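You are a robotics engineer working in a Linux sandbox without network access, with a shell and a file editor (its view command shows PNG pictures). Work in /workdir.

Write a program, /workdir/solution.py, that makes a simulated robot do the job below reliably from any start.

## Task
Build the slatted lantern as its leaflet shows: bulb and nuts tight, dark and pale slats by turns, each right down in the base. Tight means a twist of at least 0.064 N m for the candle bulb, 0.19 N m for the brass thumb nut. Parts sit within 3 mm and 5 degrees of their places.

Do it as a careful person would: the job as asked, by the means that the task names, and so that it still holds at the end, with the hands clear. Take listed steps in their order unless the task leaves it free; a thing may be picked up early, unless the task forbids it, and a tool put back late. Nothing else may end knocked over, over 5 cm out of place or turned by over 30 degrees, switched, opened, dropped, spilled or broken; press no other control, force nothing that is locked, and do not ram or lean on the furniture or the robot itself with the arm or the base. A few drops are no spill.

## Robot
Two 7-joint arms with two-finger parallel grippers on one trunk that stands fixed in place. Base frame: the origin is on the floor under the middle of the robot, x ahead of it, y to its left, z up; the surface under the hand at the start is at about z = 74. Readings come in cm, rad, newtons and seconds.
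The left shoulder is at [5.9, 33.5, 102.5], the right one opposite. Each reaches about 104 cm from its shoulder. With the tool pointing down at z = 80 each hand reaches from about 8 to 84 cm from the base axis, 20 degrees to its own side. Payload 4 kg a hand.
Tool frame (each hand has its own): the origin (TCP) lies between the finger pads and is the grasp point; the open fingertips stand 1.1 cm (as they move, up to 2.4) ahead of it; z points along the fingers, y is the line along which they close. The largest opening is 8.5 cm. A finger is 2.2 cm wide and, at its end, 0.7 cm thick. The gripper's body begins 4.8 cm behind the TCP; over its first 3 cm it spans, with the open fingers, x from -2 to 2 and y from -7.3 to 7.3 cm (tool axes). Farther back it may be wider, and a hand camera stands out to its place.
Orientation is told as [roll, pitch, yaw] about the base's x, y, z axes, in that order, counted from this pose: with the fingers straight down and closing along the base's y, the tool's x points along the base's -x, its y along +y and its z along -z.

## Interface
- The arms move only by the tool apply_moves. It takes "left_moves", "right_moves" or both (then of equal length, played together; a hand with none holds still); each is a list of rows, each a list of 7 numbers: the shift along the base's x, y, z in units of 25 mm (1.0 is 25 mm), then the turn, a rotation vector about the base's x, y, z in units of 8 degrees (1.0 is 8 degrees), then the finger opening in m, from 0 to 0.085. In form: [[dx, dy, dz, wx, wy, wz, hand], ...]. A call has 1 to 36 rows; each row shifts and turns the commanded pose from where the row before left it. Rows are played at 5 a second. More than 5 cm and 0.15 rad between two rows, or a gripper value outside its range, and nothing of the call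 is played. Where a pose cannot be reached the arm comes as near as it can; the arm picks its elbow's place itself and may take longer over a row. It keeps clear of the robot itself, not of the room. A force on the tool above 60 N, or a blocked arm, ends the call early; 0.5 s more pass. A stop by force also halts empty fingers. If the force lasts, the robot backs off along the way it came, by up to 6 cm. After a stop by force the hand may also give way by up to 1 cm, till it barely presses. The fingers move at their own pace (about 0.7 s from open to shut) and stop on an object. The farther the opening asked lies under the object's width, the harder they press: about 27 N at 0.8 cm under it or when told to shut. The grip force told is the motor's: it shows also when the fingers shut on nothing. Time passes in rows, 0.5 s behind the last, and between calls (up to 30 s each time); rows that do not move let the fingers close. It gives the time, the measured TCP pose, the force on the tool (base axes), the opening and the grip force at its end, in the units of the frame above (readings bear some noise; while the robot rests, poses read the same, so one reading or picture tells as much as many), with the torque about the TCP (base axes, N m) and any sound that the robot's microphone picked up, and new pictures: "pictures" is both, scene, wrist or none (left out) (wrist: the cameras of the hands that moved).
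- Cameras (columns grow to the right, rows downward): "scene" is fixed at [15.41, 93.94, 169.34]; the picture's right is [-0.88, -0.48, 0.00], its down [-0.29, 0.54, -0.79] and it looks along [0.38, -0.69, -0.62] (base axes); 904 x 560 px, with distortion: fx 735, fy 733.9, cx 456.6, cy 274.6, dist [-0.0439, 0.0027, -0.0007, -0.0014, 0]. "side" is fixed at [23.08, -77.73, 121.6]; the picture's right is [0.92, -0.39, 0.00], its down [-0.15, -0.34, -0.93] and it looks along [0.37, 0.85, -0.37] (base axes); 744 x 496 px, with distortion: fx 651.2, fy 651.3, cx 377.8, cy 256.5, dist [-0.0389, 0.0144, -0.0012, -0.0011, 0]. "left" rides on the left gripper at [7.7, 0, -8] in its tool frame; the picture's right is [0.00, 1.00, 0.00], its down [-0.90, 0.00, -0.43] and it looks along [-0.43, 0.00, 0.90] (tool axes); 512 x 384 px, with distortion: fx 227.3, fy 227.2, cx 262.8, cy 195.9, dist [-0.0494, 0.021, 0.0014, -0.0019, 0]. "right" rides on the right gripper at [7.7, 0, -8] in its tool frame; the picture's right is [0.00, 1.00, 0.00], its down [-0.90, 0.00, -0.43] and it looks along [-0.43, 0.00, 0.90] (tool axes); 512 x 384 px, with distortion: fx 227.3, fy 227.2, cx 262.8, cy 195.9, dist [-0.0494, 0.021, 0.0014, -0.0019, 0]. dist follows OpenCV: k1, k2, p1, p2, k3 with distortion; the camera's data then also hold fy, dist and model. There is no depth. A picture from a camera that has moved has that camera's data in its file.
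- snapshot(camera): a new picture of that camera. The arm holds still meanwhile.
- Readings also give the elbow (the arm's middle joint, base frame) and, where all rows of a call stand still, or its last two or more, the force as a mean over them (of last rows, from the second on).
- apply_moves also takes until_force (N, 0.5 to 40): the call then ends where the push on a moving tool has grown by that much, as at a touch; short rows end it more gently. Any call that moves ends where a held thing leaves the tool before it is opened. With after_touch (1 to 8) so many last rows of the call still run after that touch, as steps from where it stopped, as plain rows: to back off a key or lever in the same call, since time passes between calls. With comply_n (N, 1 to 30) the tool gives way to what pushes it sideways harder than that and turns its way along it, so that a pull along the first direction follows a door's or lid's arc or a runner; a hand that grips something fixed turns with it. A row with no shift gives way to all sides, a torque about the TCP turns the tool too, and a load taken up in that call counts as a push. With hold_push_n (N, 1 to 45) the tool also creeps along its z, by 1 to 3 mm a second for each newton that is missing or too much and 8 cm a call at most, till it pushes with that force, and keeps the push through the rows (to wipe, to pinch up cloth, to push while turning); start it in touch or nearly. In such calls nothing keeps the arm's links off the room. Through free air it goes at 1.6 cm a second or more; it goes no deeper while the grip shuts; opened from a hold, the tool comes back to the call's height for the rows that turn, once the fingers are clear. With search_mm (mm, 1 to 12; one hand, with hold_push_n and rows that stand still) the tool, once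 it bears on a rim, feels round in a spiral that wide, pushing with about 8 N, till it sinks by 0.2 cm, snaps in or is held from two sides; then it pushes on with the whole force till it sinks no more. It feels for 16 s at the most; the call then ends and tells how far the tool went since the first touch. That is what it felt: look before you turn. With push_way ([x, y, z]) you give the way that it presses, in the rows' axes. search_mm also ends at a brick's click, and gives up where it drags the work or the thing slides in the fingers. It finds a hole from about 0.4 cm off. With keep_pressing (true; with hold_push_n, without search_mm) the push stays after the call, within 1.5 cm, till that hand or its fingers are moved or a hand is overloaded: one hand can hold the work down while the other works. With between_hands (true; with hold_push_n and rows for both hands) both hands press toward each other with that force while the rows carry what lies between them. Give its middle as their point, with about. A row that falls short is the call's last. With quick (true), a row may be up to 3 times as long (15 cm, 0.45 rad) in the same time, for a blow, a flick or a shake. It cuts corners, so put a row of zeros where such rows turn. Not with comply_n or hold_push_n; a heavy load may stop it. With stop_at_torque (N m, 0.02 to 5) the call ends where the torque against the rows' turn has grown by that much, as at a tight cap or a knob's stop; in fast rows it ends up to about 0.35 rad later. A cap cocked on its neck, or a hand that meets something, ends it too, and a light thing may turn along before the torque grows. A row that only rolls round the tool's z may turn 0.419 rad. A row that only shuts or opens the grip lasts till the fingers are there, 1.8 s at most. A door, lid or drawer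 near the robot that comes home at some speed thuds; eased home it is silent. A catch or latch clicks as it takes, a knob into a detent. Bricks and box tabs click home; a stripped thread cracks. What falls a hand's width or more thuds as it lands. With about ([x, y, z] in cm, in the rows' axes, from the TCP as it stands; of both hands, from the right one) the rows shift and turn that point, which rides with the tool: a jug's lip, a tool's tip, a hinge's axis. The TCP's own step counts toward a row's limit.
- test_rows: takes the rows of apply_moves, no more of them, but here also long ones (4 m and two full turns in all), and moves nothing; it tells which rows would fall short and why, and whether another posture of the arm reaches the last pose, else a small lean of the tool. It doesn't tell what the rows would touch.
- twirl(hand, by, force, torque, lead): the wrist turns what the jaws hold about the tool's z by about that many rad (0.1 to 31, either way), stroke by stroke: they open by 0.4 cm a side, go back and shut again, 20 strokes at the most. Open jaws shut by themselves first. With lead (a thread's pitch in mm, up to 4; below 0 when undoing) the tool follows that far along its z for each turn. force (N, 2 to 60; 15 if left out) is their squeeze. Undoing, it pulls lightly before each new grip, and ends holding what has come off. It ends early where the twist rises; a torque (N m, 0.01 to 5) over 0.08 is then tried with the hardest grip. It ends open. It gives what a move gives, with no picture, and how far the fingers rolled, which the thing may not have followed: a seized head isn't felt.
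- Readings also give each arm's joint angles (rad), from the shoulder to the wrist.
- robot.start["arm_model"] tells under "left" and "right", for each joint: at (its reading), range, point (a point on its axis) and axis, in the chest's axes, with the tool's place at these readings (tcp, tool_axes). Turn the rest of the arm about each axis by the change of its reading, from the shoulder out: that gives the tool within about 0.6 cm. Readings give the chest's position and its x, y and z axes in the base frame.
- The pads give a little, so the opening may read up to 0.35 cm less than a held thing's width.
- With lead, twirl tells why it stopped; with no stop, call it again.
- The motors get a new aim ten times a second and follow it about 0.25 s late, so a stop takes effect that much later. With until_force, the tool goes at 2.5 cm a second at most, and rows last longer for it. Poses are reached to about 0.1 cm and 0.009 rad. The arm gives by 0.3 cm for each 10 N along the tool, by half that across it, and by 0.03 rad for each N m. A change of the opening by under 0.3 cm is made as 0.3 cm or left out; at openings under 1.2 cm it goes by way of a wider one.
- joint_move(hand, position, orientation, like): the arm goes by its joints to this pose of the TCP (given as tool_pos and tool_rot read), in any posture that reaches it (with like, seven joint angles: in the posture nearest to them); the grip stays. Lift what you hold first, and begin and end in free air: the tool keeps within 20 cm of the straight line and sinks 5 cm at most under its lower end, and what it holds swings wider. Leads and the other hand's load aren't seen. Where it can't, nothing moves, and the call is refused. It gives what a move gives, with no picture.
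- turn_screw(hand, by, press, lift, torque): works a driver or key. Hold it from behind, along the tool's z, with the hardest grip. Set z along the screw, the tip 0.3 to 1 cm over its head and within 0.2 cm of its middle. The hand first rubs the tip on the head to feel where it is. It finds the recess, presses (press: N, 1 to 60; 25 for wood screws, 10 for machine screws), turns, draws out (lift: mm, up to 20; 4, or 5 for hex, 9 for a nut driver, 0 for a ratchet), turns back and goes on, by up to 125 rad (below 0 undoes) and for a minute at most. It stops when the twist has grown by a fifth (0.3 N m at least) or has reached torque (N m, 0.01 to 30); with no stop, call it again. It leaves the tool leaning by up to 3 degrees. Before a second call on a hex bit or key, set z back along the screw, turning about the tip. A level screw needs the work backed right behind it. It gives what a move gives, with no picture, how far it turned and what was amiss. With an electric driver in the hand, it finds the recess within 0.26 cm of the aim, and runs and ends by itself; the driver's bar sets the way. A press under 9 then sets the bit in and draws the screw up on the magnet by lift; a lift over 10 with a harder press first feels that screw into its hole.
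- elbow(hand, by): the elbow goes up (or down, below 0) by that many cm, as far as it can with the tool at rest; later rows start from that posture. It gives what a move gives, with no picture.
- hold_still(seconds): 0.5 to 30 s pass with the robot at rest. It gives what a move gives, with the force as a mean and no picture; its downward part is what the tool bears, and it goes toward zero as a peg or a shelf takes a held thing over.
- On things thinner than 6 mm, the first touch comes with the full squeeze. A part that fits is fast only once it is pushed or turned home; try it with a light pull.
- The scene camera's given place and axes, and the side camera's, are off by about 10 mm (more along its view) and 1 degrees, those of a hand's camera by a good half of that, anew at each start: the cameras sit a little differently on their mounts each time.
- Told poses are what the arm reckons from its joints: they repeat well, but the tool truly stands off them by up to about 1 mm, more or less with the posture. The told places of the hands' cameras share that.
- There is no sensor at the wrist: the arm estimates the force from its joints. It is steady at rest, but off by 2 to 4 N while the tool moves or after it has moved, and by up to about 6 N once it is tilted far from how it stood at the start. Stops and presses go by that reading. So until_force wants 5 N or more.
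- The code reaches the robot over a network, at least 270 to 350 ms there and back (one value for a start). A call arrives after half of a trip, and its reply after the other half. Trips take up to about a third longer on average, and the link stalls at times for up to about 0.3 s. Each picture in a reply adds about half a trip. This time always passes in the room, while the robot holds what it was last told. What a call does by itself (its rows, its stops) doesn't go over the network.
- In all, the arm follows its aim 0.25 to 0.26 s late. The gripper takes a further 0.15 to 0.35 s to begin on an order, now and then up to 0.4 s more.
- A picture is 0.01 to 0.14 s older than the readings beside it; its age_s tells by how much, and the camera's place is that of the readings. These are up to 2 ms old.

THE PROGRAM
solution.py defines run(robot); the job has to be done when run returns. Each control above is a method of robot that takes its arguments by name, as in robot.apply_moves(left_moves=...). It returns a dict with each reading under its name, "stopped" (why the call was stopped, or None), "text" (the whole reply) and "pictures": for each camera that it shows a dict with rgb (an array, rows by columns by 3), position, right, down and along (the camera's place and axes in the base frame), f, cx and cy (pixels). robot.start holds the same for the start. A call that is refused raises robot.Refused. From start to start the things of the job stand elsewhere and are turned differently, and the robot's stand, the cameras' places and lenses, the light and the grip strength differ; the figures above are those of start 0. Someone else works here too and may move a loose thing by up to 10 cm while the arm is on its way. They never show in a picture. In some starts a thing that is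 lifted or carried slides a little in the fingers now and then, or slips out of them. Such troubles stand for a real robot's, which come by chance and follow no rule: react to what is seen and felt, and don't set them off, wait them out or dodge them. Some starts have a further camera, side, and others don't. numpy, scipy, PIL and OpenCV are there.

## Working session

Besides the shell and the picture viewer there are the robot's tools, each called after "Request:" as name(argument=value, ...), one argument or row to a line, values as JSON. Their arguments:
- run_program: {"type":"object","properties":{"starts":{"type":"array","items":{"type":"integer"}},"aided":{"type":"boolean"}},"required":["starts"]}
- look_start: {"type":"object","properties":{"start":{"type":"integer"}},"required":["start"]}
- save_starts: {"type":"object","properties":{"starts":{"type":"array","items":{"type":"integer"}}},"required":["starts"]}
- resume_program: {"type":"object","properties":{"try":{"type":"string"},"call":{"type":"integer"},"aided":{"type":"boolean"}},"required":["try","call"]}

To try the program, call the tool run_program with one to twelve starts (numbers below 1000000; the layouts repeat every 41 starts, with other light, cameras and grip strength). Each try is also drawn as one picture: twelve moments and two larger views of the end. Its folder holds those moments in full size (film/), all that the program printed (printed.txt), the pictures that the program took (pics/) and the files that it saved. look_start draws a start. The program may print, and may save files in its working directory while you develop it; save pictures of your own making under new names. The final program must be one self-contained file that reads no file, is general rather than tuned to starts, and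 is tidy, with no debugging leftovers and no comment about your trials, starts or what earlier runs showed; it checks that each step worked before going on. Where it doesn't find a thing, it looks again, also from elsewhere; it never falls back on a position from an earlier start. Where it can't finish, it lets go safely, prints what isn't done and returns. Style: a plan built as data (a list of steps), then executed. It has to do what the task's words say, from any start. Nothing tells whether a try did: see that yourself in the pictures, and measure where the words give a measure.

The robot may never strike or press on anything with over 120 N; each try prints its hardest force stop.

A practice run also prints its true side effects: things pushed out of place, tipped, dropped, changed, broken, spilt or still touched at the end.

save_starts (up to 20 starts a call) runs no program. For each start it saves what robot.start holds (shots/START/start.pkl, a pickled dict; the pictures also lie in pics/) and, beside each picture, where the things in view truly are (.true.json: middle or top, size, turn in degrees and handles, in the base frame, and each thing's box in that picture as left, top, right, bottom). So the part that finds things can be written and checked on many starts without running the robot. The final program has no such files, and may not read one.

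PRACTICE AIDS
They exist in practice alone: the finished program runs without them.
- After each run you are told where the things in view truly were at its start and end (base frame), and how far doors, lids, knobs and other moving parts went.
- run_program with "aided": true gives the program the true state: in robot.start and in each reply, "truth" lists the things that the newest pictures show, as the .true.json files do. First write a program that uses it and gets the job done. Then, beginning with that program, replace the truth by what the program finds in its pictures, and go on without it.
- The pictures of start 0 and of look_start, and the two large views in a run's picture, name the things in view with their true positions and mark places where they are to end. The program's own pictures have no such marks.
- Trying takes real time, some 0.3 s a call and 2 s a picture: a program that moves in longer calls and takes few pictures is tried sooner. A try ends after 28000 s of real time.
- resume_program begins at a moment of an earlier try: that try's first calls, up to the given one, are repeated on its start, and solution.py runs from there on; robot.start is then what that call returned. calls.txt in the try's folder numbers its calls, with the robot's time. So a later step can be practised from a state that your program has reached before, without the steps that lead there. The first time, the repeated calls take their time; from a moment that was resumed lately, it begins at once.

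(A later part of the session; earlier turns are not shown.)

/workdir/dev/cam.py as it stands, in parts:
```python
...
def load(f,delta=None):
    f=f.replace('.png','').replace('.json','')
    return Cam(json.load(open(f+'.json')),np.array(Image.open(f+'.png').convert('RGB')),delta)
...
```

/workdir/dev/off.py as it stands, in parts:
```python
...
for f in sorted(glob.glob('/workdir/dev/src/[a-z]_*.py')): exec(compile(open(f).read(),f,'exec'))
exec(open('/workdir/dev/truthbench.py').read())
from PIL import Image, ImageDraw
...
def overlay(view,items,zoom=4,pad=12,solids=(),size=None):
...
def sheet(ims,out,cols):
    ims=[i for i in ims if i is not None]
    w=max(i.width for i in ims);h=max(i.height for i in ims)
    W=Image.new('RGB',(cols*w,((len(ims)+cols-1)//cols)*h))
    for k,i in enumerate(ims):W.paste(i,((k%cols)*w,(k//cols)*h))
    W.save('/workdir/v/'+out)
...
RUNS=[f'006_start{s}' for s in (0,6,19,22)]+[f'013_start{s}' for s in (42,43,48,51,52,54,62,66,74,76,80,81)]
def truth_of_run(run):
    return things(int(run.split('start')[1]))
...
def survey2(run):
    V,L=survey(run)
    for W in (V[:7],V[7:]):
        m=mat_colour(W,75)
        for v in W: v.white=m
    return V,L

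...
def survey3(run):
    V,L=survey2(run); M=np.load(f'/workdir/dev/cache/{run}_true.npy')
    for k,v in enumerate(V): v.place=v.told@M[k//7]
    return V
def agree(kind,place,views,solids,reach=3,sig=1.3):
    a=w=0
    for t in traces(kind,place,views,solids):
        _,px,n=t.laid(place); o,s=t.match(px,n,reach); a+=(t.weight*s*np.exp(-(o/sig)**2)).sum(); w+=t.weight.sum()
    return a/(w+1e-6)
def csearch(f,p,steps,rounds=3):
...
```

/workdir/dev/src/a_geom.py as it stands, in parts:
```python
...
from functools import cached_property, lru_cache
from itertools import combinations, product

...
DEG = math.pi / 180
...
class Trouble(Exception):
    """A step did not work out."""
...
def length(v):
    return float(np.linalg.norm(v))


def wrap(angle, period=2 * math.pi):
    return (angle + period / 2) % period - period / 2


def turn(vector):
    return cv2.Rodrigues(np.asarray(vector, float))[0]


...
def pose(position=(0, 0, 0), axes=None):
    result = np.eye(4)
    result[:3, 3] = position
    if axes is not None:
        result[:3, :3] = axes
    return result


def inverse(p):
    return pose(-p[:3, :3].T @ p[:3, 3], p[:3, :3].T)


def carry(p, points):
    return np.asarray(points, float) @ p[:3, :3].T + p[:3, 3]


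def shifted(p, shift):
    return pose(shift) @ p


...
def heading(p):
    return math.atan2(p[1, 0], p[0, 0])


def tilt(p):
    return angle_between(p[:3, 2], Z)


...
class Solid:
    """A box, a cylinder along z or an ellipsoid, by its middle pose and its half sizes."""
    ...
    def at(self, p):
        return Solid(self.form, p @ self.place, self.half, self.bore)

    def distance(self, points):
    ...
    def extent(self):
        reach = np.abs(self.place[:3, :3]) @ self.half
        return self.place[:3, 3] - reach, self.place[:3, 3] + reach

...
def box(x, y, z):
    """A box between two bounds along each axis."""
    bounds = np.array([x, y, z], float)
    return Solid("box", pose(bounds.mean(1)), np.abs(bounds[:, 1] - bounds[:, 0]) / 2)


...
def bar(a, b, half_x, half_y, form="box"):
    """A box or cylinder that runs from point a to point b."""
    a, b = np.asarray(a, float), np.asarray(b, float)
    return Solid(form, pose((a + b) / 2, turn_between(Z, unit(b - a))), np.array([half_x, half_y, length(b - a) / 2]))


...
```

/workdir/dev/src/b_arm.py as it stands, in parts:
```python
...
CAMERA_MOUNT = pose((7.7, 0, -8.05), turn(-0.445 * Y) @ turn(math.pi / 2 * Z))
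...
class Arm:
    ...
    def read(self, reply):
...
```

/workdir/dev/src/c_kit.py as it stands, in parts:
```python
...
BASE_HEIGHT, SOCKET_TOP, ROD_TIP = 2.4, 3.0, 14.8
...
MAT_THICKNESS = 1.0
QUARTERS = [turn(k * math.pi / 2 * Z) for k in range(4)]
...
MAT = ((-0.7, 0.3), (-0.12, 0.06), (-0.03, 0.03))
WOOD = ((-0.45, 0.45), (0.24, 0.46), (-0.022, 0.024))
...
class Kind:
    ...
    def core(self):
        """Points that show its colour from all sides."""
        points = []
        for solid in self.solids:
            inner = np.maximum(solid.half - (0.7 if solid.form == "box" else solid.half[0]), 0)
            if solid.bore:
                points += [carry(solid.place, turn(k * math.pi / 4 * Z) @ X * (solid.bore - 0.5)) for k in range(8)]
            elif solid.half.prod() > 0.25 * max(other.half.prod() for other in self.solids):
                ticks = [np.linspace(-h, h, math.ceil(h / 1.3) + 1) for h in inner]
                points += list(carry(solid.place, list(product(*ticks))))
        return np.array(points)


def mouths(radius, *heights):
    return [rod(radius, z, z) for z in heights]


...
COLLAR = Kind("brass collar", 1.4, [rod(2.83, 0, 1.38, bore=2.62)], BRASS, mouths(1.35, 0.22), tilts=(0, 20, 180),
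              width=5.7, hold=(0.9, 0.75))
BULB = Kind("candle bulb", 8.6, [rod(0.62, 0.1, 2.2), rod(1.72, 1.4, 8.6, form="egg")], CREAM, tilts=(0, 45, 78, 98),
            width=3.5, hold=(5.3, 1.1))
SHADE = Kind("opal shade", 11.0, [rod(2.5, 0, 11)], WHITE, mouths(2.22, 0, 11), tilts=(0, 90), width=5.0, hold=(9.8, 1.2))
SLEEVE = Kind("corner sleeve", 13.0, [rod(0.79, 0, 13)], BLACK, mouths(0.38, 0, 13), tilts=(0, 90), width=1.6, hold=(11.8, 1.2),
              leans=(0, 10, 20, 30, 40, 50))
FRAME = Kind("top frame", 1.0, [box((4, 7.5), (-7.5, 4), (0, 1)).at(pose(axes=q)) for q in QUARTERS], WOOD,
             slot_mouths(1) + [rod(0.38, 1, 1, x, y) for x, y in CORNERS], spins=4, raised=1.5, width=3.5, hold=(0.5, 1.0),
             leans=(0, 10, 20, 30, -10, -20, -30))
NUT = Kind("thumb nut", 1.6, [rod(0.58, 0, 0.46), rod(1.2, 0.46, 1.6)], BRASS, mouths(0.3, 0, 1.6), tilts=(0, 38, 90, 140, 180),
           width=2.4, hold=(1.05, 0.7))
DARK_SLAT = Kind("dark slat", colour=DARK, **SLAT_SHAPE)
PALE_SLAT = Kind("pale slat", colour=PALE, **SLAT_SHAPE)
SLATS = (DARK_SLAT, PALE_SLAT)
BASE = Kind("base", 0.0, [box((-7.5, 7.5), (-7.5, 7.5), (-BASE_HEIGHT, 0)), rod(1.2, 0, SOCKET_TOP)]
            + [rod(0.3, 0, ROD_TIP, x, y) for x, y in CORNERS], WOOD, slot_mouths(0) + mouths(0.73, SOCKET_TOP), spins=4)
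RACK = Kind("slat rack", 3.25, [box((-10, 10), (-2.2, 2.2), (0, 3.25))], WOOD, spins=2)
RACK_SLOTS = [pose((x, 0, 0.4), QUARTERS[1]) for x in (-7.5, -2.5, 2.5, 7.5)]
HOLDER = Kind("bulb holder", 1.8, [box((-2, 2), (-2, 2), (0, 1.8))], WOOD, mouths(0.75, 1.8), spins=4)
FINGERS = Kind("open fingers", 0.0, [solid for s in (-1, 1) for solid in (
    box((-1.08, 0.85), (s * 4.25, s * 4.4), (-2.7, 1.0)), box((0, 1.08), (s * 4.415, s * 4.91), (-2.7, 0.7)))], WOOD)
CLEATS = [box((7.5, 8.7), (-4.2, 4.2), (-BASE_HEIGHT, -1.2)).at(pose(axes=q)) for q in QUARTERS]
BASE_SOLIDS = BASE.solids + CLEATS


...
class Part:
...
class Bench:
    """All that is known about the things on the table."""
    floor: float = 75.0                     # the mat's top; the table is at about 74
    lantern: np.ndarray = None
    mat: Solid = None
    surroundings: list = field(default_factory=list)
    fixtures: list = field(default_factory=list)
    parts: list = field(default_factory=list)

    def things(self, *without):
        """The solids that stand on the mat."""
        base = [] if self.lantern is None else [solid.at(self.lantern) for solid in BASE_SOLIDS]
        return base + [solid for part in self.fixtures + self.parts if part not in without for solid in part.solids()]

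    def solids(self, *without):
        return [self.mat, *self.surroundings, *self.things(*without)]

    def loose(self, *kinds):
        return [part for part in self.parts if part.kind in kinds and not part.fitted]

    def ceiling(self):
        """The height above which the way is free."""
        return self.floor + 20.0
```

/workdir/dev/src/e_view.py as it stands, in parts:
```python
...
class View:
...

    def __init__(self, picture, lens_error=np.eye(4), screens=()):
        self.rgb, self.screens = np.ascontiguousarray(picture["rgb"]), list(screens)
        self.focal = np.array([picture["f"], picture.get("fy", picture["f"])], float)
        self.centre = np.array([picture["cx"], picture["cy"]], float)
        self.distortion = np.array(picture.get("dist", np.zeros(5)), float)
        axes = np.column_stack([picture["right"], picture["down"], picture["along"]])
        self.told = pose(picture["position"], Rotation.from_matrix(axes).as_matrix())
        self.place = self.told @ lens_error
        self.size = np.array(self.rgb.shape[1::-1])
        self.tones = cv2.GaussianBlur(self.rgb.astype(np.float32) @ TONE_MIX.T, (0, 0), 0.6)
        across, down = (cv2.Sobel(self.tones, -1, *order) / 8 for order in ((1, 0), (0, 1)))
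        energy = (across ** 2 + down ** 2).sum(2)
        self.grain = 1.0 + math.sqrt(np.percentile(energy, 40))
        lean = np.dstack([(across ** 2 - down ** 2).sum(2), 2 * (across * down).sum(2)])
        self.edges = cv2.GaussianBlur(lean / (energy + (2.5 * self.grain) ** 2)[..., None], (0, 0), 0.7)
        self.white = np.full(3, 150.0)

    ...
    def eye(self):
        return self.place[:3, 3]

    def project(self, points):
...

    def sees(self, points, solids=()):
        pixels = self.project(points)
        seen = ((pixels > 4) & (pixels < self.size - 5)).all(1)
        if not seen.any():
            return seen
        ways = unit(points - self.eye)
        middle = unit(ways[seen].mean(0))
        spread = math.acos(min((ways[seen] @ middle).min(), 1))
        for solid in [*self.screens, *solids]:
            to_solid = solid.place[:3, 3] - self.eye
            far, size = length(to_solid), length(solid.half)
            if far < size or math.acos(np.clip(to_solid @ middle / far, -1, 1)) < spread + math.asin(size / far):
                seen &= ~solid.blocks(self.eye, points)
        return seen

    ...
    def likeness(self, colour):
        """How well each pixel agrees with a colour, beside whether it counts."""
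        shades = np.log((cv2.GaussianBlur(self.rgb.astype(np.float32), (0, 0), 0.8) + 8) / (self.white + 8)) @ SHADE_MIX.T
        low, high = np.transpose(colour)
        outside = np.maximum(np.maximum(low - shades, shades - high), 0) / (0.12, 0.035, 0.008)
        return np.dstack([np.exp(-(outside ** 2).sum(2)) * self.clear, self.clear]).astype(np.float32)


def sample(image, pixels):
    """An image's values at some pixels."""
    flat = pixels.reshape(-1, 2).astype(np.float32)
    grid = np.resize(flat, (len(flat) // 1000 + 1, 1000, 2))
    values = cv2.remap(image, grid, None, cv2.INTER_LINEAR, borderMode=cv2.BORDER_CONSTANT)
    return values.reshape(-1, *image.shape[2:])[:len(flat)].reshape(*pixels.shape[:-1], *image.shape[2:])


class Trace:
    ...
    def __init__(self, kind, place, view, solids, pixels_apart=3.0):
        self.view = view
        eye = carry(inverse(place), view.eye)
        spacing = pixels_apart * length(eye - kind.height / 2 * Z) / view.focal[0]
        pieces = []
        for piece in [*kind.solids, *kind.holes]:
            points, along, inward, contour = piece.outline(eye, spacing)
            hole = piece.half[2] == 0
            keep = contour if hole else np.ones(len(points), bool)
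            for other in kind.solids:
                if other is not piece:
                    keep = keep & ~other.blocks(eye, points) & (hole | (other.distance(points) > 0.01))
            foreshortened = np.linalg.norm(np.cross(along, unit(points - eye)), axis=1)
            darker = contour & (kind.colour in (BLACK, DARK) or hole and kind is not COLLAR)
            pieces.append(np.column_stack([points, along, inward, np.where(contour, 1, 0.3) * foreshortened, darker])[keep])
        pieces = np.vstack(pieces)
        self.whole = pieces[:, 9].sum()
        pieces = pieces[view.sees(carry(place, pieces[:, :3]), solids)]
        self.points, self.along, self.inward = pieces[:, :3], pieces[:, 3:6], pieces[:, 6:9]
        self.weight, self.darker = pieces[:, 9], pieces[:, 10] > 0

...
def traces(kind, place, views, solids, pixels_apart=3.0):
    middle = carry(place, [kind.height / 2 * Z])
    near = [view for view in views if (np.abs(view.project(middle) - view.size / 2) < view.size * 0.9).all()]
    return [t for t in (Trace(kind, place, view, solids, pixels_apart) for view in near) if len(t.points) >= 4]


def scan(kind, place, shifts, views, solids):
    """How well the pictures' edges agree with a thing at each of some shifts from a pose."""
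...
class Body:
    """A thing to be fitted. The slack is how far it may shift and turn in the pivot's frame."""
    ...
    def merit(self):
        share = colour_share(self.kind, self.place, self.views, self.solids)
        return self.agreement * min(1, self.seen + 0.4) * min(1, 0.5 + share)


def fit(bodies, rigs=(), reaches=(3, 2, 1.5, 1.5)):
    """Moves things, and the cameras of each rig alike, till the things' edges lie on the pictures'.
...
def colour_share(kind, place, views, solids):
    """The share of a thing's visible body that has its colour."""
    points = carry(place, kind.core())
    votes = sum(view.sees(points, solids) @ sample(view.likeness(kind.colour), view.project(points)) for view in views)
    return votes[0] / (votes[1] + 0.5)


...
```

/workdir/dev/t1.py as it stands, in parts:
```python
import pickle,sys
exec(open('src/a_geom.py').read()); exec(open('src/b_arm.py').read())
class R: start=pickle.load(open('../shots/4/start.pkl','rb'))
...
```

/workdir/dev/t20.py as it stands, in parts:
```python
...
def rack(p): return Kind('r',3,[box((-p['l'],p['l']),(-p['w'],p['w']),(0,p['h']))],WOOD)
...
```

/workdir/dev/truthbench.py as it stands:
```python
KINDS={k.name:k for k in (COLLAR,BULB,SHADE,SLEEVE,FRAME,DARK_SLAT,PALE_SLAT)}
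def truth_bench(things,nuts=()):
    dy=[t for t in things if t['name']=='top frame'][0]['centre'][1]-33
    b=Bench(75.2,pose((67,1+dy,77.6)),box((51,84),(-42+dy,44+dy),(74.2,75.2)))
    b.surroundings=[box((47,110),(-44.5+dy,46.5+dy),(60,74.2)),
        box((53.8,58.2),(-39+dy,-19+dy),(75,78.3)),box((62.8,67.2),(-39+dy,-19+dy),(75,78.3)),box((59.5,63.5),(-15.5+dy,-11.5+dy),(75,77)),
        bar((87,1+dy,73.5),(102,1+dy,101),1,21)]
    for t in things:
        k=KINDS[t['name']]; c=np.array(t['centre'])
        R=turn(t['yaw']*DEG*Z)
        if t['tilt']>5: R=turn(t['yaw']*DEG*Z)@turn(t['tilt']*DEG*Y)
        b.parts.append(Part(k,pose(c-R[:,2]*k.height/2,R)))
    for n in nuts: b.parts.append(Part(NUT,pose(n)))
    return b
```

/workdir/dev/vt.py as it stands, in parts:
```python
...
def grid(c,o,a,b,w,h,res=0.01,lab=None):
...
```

View /workdir/v/a.png

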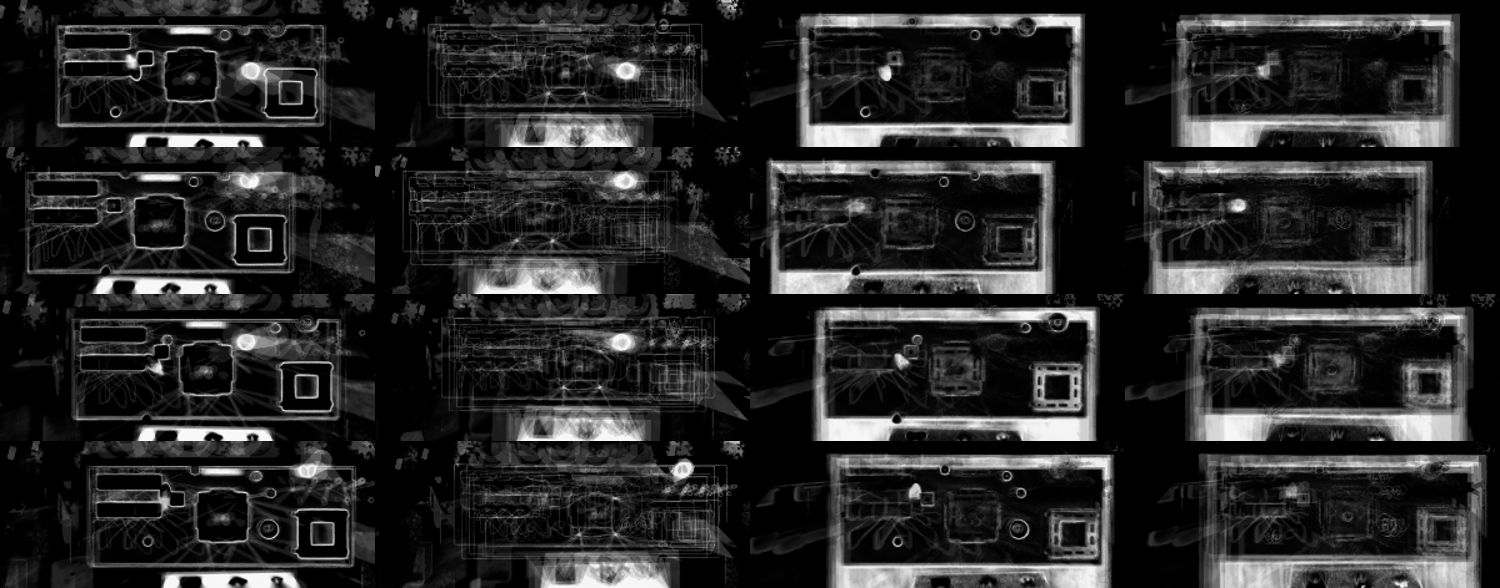

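```bash
cd /workdir/dev; export OMP_NUM_THREADS=1 OPENBLAS_NUM_THREADS=1
python - <<'E'
s=open('src/c_kit.py').read()
a=s.index('        points = []\n        for solid in self.solids:'); b=s.index('def mouths')
s=s[:a]+'''        bulk = max(solid.half.prod() for solid in self.solids)
        inner = [Solid(solid.form, solid.place, np.maximum(solid.half - 0.6, 0.01)).skin(1.3)
                 for solid in self.solids if solid.half.prod() > 0.25 * bulk]
        return np.unique(np.round(np.vstack(inner) * 2) / 2, axis=0)


'''+s[b:]
open('src/c_kit.py','w').write(s)
s=open('src/e_view.py').read()
s=s.replace("return self.agreement * min(1, self.seen + 0.4) * min(1, 0.5 + share)","return self.agreement * min(1, self.seen + 0.4) * min(1, 0.2 + 2 * share)")
s=s.replace('''    def __init__(self, picture, lens_error=np.eye(4), screens=()):''','''    def __init__(self, picture, lens_error=np.eye(4), screens=()):''')
open('src/e_view.py','w').write(s)
E
cat > src/f_find.py <<'E'


# ----------------------------------------------------------------------------------------------
# Finding things: the pictures vote for a colour over the table, and the edges decide
# ----------------------------------------------------------------------------------------------

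WORK_AREA = ((43.0, 90.0), (-60.0, 60.0))
FAIR_MERIT, GOOD_MERIT = 0.33, 0.55


def mat_colour(views, floor):
    """The mat is the bluest thing on the table."""
    points = np.array(list(product(*(np.arange(*span) for span in WORK_AREA), [floor])))
    colours = np.vstack([sample(view.rgb, view.project(points))[view.sees(points)] for view in views]) + 1.0
    colours = colours[colours.sum(1) > np.percentile(colours.sum(1), 20)]
    warmth = colours[:, 0] / colours[:, 2]
    return np.median(colours[warmth < np.percentile(warmth, 30)], 0)


class Votes:
    """The share of some views that show a colour, on level grids over an area."""

    def __init__(self, views, area=WORK_AREA, cell=0.4):
        self.views, self.cell = views, cell
        self.grid = np.stack(np.meshgrid(*(np.arange(*span, cell) for span in area), indexing="ij"), -1)

    @lru_cache(200)
    def layer(self, colour, level):
        points = np.dstack([self.grid, np.full(self.grid.shape[:2], level * self.cell)])
        votes = sum(sample(view.likeness(colour), view.project(points)) for view in self.views)
        return votes[..., 0] / (votes[..., 1] + 0.3)

    @lru_cache(200)
    def contrast(self, colour, level, size):
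        """A layer without the bands of the table's edges."""
        layer = self.layer(colour, level)
        return layer - 0.9 * np.maximum(*(ndimage.gaussian_filter1d(layer, size / self.cell, axis) for axis in (0, 1)))

    def score(self, kind, place):
        """The vote for a thing that is moved from a pose near the origin to each point of the grid."""
        core = carry(place, kind.core())
        size = 2 + 2 * round(np.linalg.norm(core[:, :2], axis=1).max())
        steps = np.unique(np.round(core / self.cell).astype(int), axis=0)
        pad, (rows, columns) = np.abs(steps[:, :2]).max(), self.grid.shape[:2]
        layers = {k: np.pad(self.contrast(kind.colour, k, size), pad, "edge") for k in set(steps[:, 2])}
        return sum(layers[k][pad + i:pad + i + rows, pad + j:pad + j + columns] for i, j, k in steps) / len(steps)


def resting_poses(kind, floor, tilts):
    """The poses in which a thing may rest on the floor with its middle over the origin."""
    for lean in tilts:
        axes = turn(lean * DEG * X)
        middle = axes @ kind.core().mean(0)
        skin = kind.skin() @ axes.T - middle
        period = 2 * math.pi / (kind.spins if lean % 180 == 0 else 1)
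        count = 1 if period < 0.5 else math.ceil(period * np.linalg.norm(skin[:, :2], axis=1).max() / (0.8 if lean % 90 == 0 else 1.2))
        for yaw in np.arange(count) * period / count:
            yield pose((0, 0, floor - skin[:, 2].min()), turn(yaw * Z)) @ pose(-middle, axes)


def collides(part, others):
    """Whether a thing would share much of its room with one of some others."""
    def inside(a, b):
        points = carry(a.place, a.kind.core())
        return (np.min([solid.distance(points) for solid in b.solids()], 0) < 0).mean()
    return any(max(inside(part, other), inside(other, part)) > 0.25 for other in others
               if length(other.middle() - part.middle()) < 15)


def judge(kind, place, views, solids, slack=(0.5, 0.5, 0.5, 0.08, 0.08, 0.08), reaches=(3, 2, 1.5, 1.5)):
    """The part that grows out of fitting a kind of thing from a pose."""
    body = Body(kind, place, views, solids, slack)
    fit([body], reaches=reaches)
    return Part(kind, body.place, merit=body.merit())


def settle(kind, guesses, shifts, views, solids):
    """The fits that grow out of the most promising of some rough poses."""
    rough = []
    for place in guesses:
        scores = scan(kind, place, shifts, views, solids)
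        rough.append((scores.max(), shifted(place, shifts[scores.argmax()])))
    rough.sort(key=lambda item: -item[0])
    return [judge(kind, place, views, solids) for score, place in rough[:5] if score > 0.7 * rough[0][0]]


def search(kind, tilts, votes, bench, others):
    """The best fits at the spots that look like a kind of thing, the most likely spot first."""
    solids = bench.things()
    places = list(resting_poses(kind, bench.floor, tilts))
    heights = np.arange(-MAT_THICKNESS - 0.2, kind.raised + 0.1, 0.3)
    wide, narrow = (np.array(list(product(*[np.arange(-r, r + 0.1, 0.25)] * 2, heights))) for r in (1.0, 0.25))
    scores = np.array([np.maximum(*(votes.score(kind, shifted(place, z * Z)) for z in (-MAT_THICKNESS, kind.raised / 2)))
                       for place in places])
    best = scores.max(0)

    def best_fit(guesses, shifts):
        guesses = [place for place in guesses if not collides(Part(kind, place), others)]
        fits = [part for part in settle(kind, guesses, shifts, votes.views, solids) if not collides(part, others)]
        return max(fits, key=lambda part: part.merit, default=None)

    peaks = np.argwhere((best == ndimage.maximum_filter(best, 7)) & (best > 0.05))
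    for i, j in sorted(peaks, key=lambda peak: -best[tuple(peak)])[:40]:
        near = np.s_[max(i - 2, 0):i + 3, max(j - 2, 0):j + 3]
        local = scores[(slice(None), *near)].reshape(len(places), -1)
        spots = votes.grid[near].reshape(-1, 2)[local.argmax(1)]
        order = [k for k in np.argsort(-local.max(1)) if local[k].max() > 0.6 * best[i, j]]
        order = order[:10] + [k for k in order[10:] if abs(places[k][2, 2]) > 0.99][:2]
        part = best_fit([shifted(places[k], (*spots[k], 0)) for k in order], wide)
        if part and len(tilts) > 2 and 0.2 < part.merit < 0.7:
            spot = carry(part.place, kind.core().mean(0)) * (1, 1, 0)
            again = best_fit([shifted(place, spot) for place in places], narrow)
            part = again if again and again.merit > part.merit else part
        if part:
            yield part


def distinct(parts, count):
    kept = []
    for part in sorted(parts, key=lambda part: -part.merit):
        if part.merit > FAIR_MERIT and len(kept) < count and not collides(part, kept):
            kept.append(part)
    return kept


def find(kind, count, votes, bench, hints=(), tilts=None):
    """Up to so many things of a kind that the bench does not know yet; the hints are tried first."""
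    others = bench.parts + bench.fixtures
    parts = [judge(kind, place, votes.views, bench.things(), (0.3, 0.3, 0.1, 0.02, 0.02, 0.03))
             for place in hints if not collides(Part(kind, place), others)]
    if len(distinct(parts, count)) < count:
        tilts = tilts or kind.tilts
        for group in (tilts[:1], tilts[1:]) if len(tilts) == 2 else (tilts,):
            for part in islice(search(kind, group, votes, bench, others), 2 * count + 4):
                parts.append(part)
                if sum(kept.merit > GOOD_MERIT for kept in distinct(parts, count)) == count:
                    break
            if len(distinct(parts, count)) == count:
                break
    return distinct(parts, count)


def find_mat(views, floor):
    votes = Votes(views, cell=0.25)
    labels, _ = ndimage.label(ndimage.binary_opening(votes.layer(MAT, floor / votes.cell) > 0.45, iterations=3))
    sizes = np.bincount(labels.ravel())
    sizes[0] = 0
    middle, size, angle = cv2.minAreaRect(votes.grid[sizes[labels] > 0.15 * sizes.max()].astype(np.float32))
    if abs(wrap(angle, 180)) > 45:
        size = size[::-1]
    return Solid("box", pose((*middle, floor - MAT_THICKNESS / 2), turn(wrap(angle, 90) * DEG * Z)), np.array([*size, MAT_THICKNESS]) / 2)


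def upright(place, height):
    return pose((*place[:2, 3], height), turn(heading(place) * Z))


def map_bench(rigs):
    """Finds the base and the fixtures, and trims the mounts of the cameras that took each rig of views."""
    bench, views = Bench(), [view for rig in rigs for view in rig]
    votes = Votes(views)
    anchors = find(BASE, 1, votes, bench)
    if not anchors:
        raise Trouble("the base is not in sight")
    bench.fixtures = anchors[:]
    anchors += find(FRAME, 1, votes, bench, tilts=(0,)) + find(SLEEVE, 4, votes, bench, tilts=(0,))
    bodies = [Body(part.kind, part.place, views, [s for other in anchors if other is not part for s in other.solids()],
                   (0.5, 0.5, 0.5, 0.02, 0.02, 0.02)) for part in anchors]
    bodies += [Body(FINGERS, view.told @ inverse(CAMERA_MOUNT), [view], []) for view in views]
    for reaches in (8, 5, 3, 2), (3, 2, 1.5):
        fit(bodies, [(rig, (0.5, 0.5, 0.5, 0.01, 0.01, 0.01)) for rig in rigs], reaches)
    place = bodies[0].place
    bench.lantern = pose(place[:3, 3], turn(wrap(heading(place), math.pi / 2) * Z))
    bench.floor = place[2, 3] - BASE_HEIGHT
    bench.mat = find_mat(views, bench.floor)
    bench.fixtures = [Part(BASE, bench.lantern)]
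    (near, right, _), (far, left, _) = bench.mat.extent()
    bench.area = (near - 6, far + 0.5), (right - 4, left + 4)
    bench.surroundings = [box((near - 4.5, far + 30), (right - 3, left + 3), (0, bench.floor - MAT_THICKNESS)),
                          bar((far + 3.3, 0, bench.floor - 1.5), (far + 18.3, 0, bench.floor + 26), 1, 70)]
    votes = Votes(views, bench.area)
    bench.parts = [Part(body.kind, body.place) for body in bodies[1:len(anchors)]]
    for kind in SLATS:
        bench.parts += find(kind, 4, votes, bench, tilts=(0,))
    racks = [upright(slat.place @ inverse(slot), bench.floor) for slat in bench.loose(*SLATS) for slot in RACK_SLOTS]
    bench.fixtures += find(RACK, 2, votes, bench, racks)
    bench.fixtures += find(HOLDER, 1, votes, bench)
    bench.parts = bench.loose(FRAME, SLEEVE)
    return bench


def take_stock(bench, views):
    """Finds the loose parts of the kit anew."""
    votes = Votes(views, bench.area)
    for kind, count in KIT.items():
        hints = [part.place for part in bench.loose(kind)]
        if kind in SLATS:
            hints = [rack.place @ slot for rack in bench.fixtures if rack.kind is RACK for slot in RACK_SLOTS]
        bench.parts = [part for part in bench.parts if part.kind is not kind or part.fitted]
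        missing = count - sum(part.kind is kind for part in bench.parts)
        bench.parts += find(kind, missing, votes, bench, hints)
E
python - <<'E'
s=open('src/a_geom.py').read()
s=s.replace('from itertools import combinations, product','from itertools import combinations, islice, product')
open('src/a_geom.py','w').write(s)
s=open('src/c_kit.py').read()
s=s.replace("SLATS = (DARK_SLAT, PALE_SLAT)\n","SLATS = (DARK_SLAT, PALE_SLAT)\nKIT = {FRAME: 1, SLEEVE: 4, DARK_SLAT: 4, PALE_SLAT: 4, SHADE: 1, COLLAR: 1, BULB: 1, NUT: 4}\n")
s=s.replace('''    mat: Solid = None
''','''    mat: Solid = None
    area: tuple = None                      # where loose parts are looked for
''')
s=s.replace('''        base = [] if self.lantern is None else [solid.at(self.lantern) for solid in BASE_SOLIDS]
        return base + [solid for part in self.fixtures + self.parts if part not in without for solid in part.solids()]''','''        cleats = [] if self.lantern is None else [solid.at(self.lantern) for solid in CLEATS]
        return cleats + [solid for part in self.fixtures + self.parts if part not in without for solid in part.solids()]''')
s=s.replace("BASE_SOLIDS = BASE.solids + CLEATS\n","")
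open('src/c_kit.py','w').write(s)
s=open('src/e_view.py').read()
s=s.replace('''    def sees(self, points, solids=()):''','''    def sees(self, points, solids=(), screened=True):''')
s=s.replace("for solid in [*self.screens, *solids]:","for solid in [*self.screens, *solids] if screened else solids:")
s=s.replace("pieces = pieces[view.sees(carry(place, pieces[:, :3]), solids)]","pieces = pieces[view.sees(carry(place, pieces[:, :3]), solids, kind is not FINGERS)]")
open('src/e_view.py','w').write(s)
s=open('truthbench.py').read()
a=s.index('    b.surroundings'); b=s.index('    for t in things')
s=s[:a]+'''    b.surroundings=[box((47,110),(-44.5+dy,46.5+dy),(60,74.2)),bar((87,1+dy,73.5),(102,1+dy,101),1,21)]
    b.fixtures=[Part(BASE,b.lantern),Part(HOLDER,pose((61.5,-13.5+dy,75.2)))]+[Part(RACK,pose((x,-29+dy,75.2),QUARTERS[1])) for x in (56,65)]
'''+s[b:]
open('truthbench.py','w').write(s)
E
cat > t13.py <<'E'
from off import *
TR=pickle.load(open('cache/bulbs.pkl','rb'))
for run in [r for r in RUNS if r.split('start')[1] in sys.argv[1:]]:
    V,L=survey2(run); tb=truth_bench(truth_of_run(run)); T0=time.time(); tb.loose(BULB)[0].place=TR[run]
    b=map_bench([V[:7],V[7:]]); T1=time.time(); take_stock(b,V); print(run,'%.0f %.0f s'%(T1-T0,time.time()-T1),end=' ')
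    off=b.lantern[:3,3]-tb.lantern[:3,3]; last=None
    for q in b.fixtures+b.parts:
        k=q.kind; mid=q.middle(); T=[t for t in tb.parts+tb.fixtures if t.kind is k]
        t=min(T,key=lambda t:length(mid-t.middle())) if T else None; e=length(mid-t.middle()-off) if T else 9
        print(('' if k is last else k.name[-6:]+':')+f'{q.merit*100:.0f}',f'e{e*10:.1f}' if e<1 else ','.join(f'{v:.1f}' for v in mid-(0,tb.lantern[1,3]-1,0)),f't{tilt(q.place)/DEG:.0f}' if tilt(q.place)>2.5*DEG else '',end=';'); last=k
    print('' if len(b.parts)==20 and len(b.fixtures)==4 else 'MISSING',flush=True)
    pickle.dump((b.lantern,[(p.kind.name,p.place) for p in b.parts+b.fixtures]),open(f'cache/{run}.pkl','wb'))
E
python t13.py 0 6 19 22 42 43 48 51 > o1.txt 2>&1 & python t13.py 52 54 62 66 74 76 80 81 > o2.txt 2>&1; wait; cat o1.txt o2.txt
```

```text
006_start0 19 9 s base:100 e0.0 ;t rack:85 e0.2 ;74 e0.7 ;holder:77 e4.0 ; frame:73 e0.6 ;sleeve:72 e1.4 ;71 e1.3 ;65 e1.2 ;60 e1.9 ;k slat:72 e1.1 ;61 e0.8 ;57 e1.1 ;53 e0.9 ;e slat:70 e1.2 ;67 e0.7 ;62 e0.8 ;49 e2.0 ; shade:79 e0.7 ;collar:69 e0.4 ;e bulb:68 e0.4 t98;mb nut:83 79.3,-20.1,75.9 ;79 54.7,22.1,75.9 ;74 49.3,-6.1,74.7 ;56 49.5,15.2,75.3 t91;
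006_start6 22 7 s base:100 e0.0 ;t rack:77 e1.1 ;68 e1.0 ;holder:46 e2.7 ; frame:74 e0.9 ;sleeve:83 e1.9 ;75 e1.3 ;73 e1.7 ;63 e1.8 ;k slat:65 e1.3 ;54 e1.4 ;48 e1.4 ;45 e1.4 ;e slat:64 e1.7 ;56 e1.2 ;46 e2.4 ;44 e1.2 ; shade:76 e1.1 ;collar:73 e1.1 t26;e bulb:73 e1.1 ;mb nut:78 57.3,13.8,75.8 ;73 55.2,-5.7,75.8 ;73 71.6,-21.9,75.8 ;55 49.5,17.2,75.2 t92;
006_start19 25 8 s base:100 e0.0 ;t rack:80 e0.8 ;69 e0.8 ;holder:69 e4.4 ; frame:69 e0.8 ;sleeve:69 e2.3 ;68 e1.4 ;63 e1.7 ;55 e1.9 ;k slat:63 e0.7 ;57 e1.2 ;56 e0.8 ;51 e1.2 ;e slat:65 e1.0 ;58 e0.6 ;55 e0.9 ;43 e1.8 ; shade:75 e0.8 ;collar:77 e0.8 t5;e bulb:71 e0.9 t46;mb nut:77 56.8,18.5,76.0 ;74 54.0,12.0,76.0 ;71 82.9,-20.4,75.9 ;68 51.4,-14.1,76.0 ;
006_start22 23 14 s base:100 e0.0 ;t rack:87 e0.6 ;70 e0.6 ;holder:83 e4.2 ; frame:75 e0.6 ;sleeve:82 e1.2 ;80 e1.3 ;76 e1.1 ;75 e1.0 ;k slat:65 e0.8 ;58 e0.4 ;57 e0.7 ;53 e0.7 ;e slat:71 e0.7 ;70 e0.8 ;67 e0.8 ;61 e0.6 ; shade:80 e0.9 ;collar:77 e0.5 t5;e bulb:37 e0.8 t99;mb nut:80 53.4,-7.6,75.9 ;80 81.6,-21.1,75.9 ;80 54.0,11.9,75.9 ;79 54.0,17.9,75.9 ;
013_start42 22 8 s base:100 e0.0 ;t rack:84 e0.7 ;72 e0.9 ;holder:76 e4.2 ; frame:72 e0.2 ;sleeve:81 e0.7 ;76 e0.7 ;74 e0.5 ;64 e0.8 ;k slat:66 e0.7 ;53 e1.2 ;53 e1.0 ;51 e1.0 ;e slat:67 e0.5 ;63 e0.9 ;50 e1.9 ;40 e2.5 ; shade:83 e0.6 ;collar:70 e1.4 t3;e bulb:67 e0.5 t98;mb nut:78 54.1,11.8,76.0 ;74 49.6,-8.6,74.7 ;74 52.4,18.2,75.9 ;74 78.9,-23.2,76.0 ;
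013_start43 22 8 s base:100 e0.0 ;t rack:82 e0.8 ;78 e0.9 ;holder:75 e4.2 ; frame:79 e0.6 ;sleeve:73 e0.8 ;70 e1.1 ;68 e1.1 ;65 e1.1 ;k slat:67 e1.2 ;53 e1.2 ;46 e0.9 ;39 e1.0 ;e slat:68 e0.8 ;53 e1.2 ;47 e1.8 ;44 e1.1 ; shade:83 e0.8 ;collar:66 e0.7 ;e bulb:70 e0.9 t99;mb nut:83 82.9,-18.3,75.9 ;80 53.7,23.0,75.9 ;72 57.5,-11.7,75.9 ;70 47.7,12.2,74.5 t4;
013_start48 21 8 s base:100 e0.0 ;t rack:71 e1.4 ;62 e1.7 ;holder:67 e4.9 ; frame:72 e1.1 ;sleeve:74 e1.5 ;71 e1.5 ;69 e1.5 ;59 e1.7 ;k slat:62 e1.3 ;54 e2.0 ;44 e2.2 ;34 e2.3 ;e slat:56 e1.7 ;46 e2.2 ;42 e2.6 ;41 e0.6 ; shade:75 e1.2 ;collar:71 e2.0 t4;e bulb:68 e1.1 t98;mb nut:76 52.4,19.4,75.9 ;75 54.0,11.9,75.9 ;73 52.0,-6.2,75.9 ;67 73.9,-16.0,75.9 ;
013_start51 23 8 s base:100 e0.0 ;t rack:83 e1.4 ;78 e1.4 ;holder:53 78.2,28.2,76.3 ; frame:75 e1.2 ;sleeve:72 e2.3 ;65 e1.6 ;64 e1.8 ;60 e1.7 ;k slat:68 e2.2 ;60 e2.4 ;56 e2.4 ;56 e2.4 ;e slat:70 e2.3 ;67 e2.3 ;64 e2.2 ;59 e2.6 ; shade:74 e1.7 ;collar:74 e0.8 ;e bulb:66 e1.1 ;mb nut:77 54.1,11.9,75.8 ;77 82.7,-16.4,75.8 ;75 51.3,-10.2,75.8 ;73 52.0,21.7,75.8 ;
013_start52 23 6 s base:100 e0.0 ;t rack:80 e0.2 ;79 e0.2 ;holder:77 e4.3 ; frame:79 e0.9 ;sleeve:80 e1.5 ;73 e1.4 ;73 e1.6 ;63 e1.9 ;k slat:62 e1.0 ;53 e1.2 ;52 e0.3 ;37 e2.1 ;e slat:65 e0.4 ;57 e0.8 ;50 e1.7 ;43 e1.5 ; shade:78 e1.3 ;collar:82 e0.3 t5;e bulb:81 e0.3 ;mb nut:81 53.9,26.3,75.9 ;76 54.1,12.0,75.9 ;75 54.9,-8.9,75.8 ;72 81.8,-20.4,75.8 ;
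013_start54 23 8 s base:100 e0.0 ;t rack:73 e0.2 ;61 e1.0 ;holder:47 e2.2 ; frame:73 e0.8 ;sleeve:75 e2.7 ;72 e2.2 ;66 e2.1 ;64 e2.1 ;k slat:59 e1.5 ;52 e0.7 ;50 e1.0 ;49 e0.7 ;e slat:62 e1.3 ;60 e1.4 ;41 e1.0 t3;35 e1.6 ; shade:73 e1.8 ;collar:74 e1.0 t5;e bulb:70 e1.1 ;mb nut:77 51.8,12.4,75.9 ;74 51.3,20.7,75.9 ;69 52.5,-14.2,75.9 ;67 81.4,-20.7,75.8 ;
013_start62 24 8 s base:100 e0.0 ;t rack:87 e0.5 ;77 e0.3 ;holder:51 e2.5 ; frame:74 e0.9 ;sleeve:81 e1.2 ;80 e0.8 ;70 e1.2 ;67 e1.4 ;k slat:73 e1.4 ;63 e0.8 ;60 e0.8 ;57 e0.8 ;e slat:47 e2.0 ;47 e1.1 ;42 e1.5 ;38 e2.0 ; shade:82 e0.7 ;collar:79 e0.3 t3;e bulb:84 e0.8 ;mb nut:81 70.8,-17.7,75.9 ;80 56.8,15.1,75.9 ;76 56.0,-11.7,75.9 ;67 49.6,22.4,75.2 t91;
013_start66 22 6 s base:100 e0.0 ;t rack:84 e0.8 ;75 e0.6 ;holder:75 e3.9 ; frame:75 e1.0 ;sleeve:73 e1.5 ;71 e1.0 ;64 e1.9 ;63 e1.8 ;k slat:70 e1.7 ;61 e1.2 ;59 e1.2 ;54 e1.3 ;e slat:72 e1.1 ;64 e1.1 ;63 e1.4 ;44 e2.5 ; shade:75 e0.7 ;collar:78 e0.3 t4;e bulb:81 e0.4 ;mb nut:79 77.2,-20.7,75.8 ;74 55.0,13.5,75.9 ;74 54.1,-9.9,75.8 ;74 54.1,18.1,75.9 ;
013_start74 22 16 s base:100 e0.0 ;t rack:85 e0.7 ;71 e0.6 ;holder:79 e4.2 ; frame:77 e0.8 ;sleeve:79 e1.0 ;76 e1.6 ;71 e1.0 ;70 e1.4 ;k slat:69 e1.1 ;57 e1.4 ;57 e1.3 ;56 e1.4 ;e slat:70 e1.7 ;67 e1.2 ;67 e1.0 ;61 e1.4 ; shade:84 e0.9 ;collar:81 e0.3 t4;e bulb:46 60.8,-18.3,75.7 t76;mb nut:81 57.9,12.3,75.9 ;80 74.9,-21.7,75.9 ;79 54.4,25.5,75.9 ;78 55.3,-7.7,75.9 ;
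013_start76 21 8 s base:100 e0.0 ;t rack:84 e0.7 ;71 e0.4 ;holder:79 e3.7 ; frame:78 e1.2 ;sleeve:83 e1.3 ;81 e1.4 ;76 e1.2 ;75 e1.1 ;k slat:66 e0.7 ;63 e0.8 ;59 e0.6 ;56 e0.3 ;e slat:71 e0.7 ;70 e0.4 ;62 e0.8 ;50 e1.5 ; shade:83 e1.2 ;collar:79 e0.6 t4;e bulb:67 e0.4 t98;mb nut:82 59.5,16.6,76.0 ;82 52.1,-7.8,76.0 ;80 75.2,-22.9,75.9 ;80 54.0,12.0,76.0 ;
013_start80 23 7 s base:100 e0.0 ;t rack:86 e0.4 ;73 e0.5 ;holder:76 e4.3 ; frame:77 e1.0 ;sleeve:78 e1.2 ;76 e1.6 ;71 e1.4 ;68 e1.7 ;k slat:69 e0.8 ;61 e0.7 ;56 e0.8 ;55 e1.0 ;e slat:68 e0.8 ;67 e0.8 ;64 e0.8 ;60 e0.9 ; shade:81 e1.3 ;collar:78 e0.3 t5;e bulb:72 e1.0 t99;mb nut:83 53.9,12.1,76.0 ;81 51.9,26.9,76.0 ;79 49.2,-6.9,74.7 ;76 69.7,-21.3,75.9 ;
013_start81 26 9 s base:100 e0.0 ;t rack:79 e1.1 ;67 e1.1 ;holder:70 e4.1 ; frame:64 e1.9 ;sleeve:78 e2.0 ;71 e1.0 ;69 e1.7 ;57 e1.6 ;k slat:69 e1.3 ;57 e1.4 ;52 e0.6 ;34 e2.5 ;e slat:52 e1.2 ;51 e0.9 ;42 e1.6 ;39 e1.7 ; shade:71 e0.9 ;collar:65 e1.7 t3;e bulb:64 e0.4 t99;mb nut:74 54.0,11.9,76.2 ;73 78.7,-21.3,76.0 ;72 54.6,23.9,76.1 ;69 49.4,-7.8,74.9 ;
```

```bash
cd /workdir/dev; export OMP_NUM_THREADS=1 OPENBLAS_NUM_THREADS=1
sed -i 's/HOLDER = Kind("bulb holder", 1.8, \[box((-2, 2), (-2, 2), (0, 1.8))\], WOOD, mouths(0.75, 1.8), spins=4)/HOLDER = Kind("bulb holder", 2.2, [box((-2, 2), (-2, 2), (0, 2.2))], WOOD, mouths(0.75, 2.2), spins=4)/' src/c_kit.py
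cat > t22.py <<'E'
from off import *
TR=pickle.load(open('cache/bulbs.pkl','rb')); ims=[]; S=[]
for run in ('006_start22','013_start74','013_start80'):
    V=survey3(run); tb=truth_bench(truth_of_run(run)); q=tb.loose(BULB)[0]; S.append((V,tb))
    b=Body(BULB,TR[run],V,tb.things(q),(.3,.3,.3,.05,.05,.05)); fit([b]); print(run,b.agreement,b.seen,colour_share(BULB,b.place,V,b.solids),b.place[:3,2])
    T=sorted(traces(BULB,b.place,V,tb.things(q)),key=lambda t:-t.weight.sum()/t.whole/length(t.view.eye-q.middle()))
    for t in T[:5]: ims.append(overlay(t.view,[(BULB,b.place)],size=300,pad=14))
sheet(ims,'a.png',5)
csearch(lambda p:np.mean([agree(Kind('h',2,[box((-p['w'],p['w']),(-p['w'],p['w']),(0,p['h']))],WOOD,mouths(p['m'],p['h'])),tb.fixtures[1].place,V,tb.things(tb.fixtures[1],*tb.loose(BULB)),2,.9) for V,tb in S]),dict(w=2,h=2.2,m=.75),dict(w=.05,h=.1,m=.05),2)
E
python t22.py
```

```text
006_start22 0.6217593118215998 9.518940176168114 0.7371351 [-0.99  0.01  0.11]
013_start74 0.6319958497863135 9.951379295984685 0.7121776 [-0.98 -0.13 -0.14]
013_start80 0.6925504426184854 11.053903425460211 0.7018223 [-0.96  0.23 -0.15]
{'w': 2.0, 'h': 2.2, 'm': 0.7} 0.694
{'w': 1.975, 'h': 2.25, 'm': 0.7} 0.695
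```

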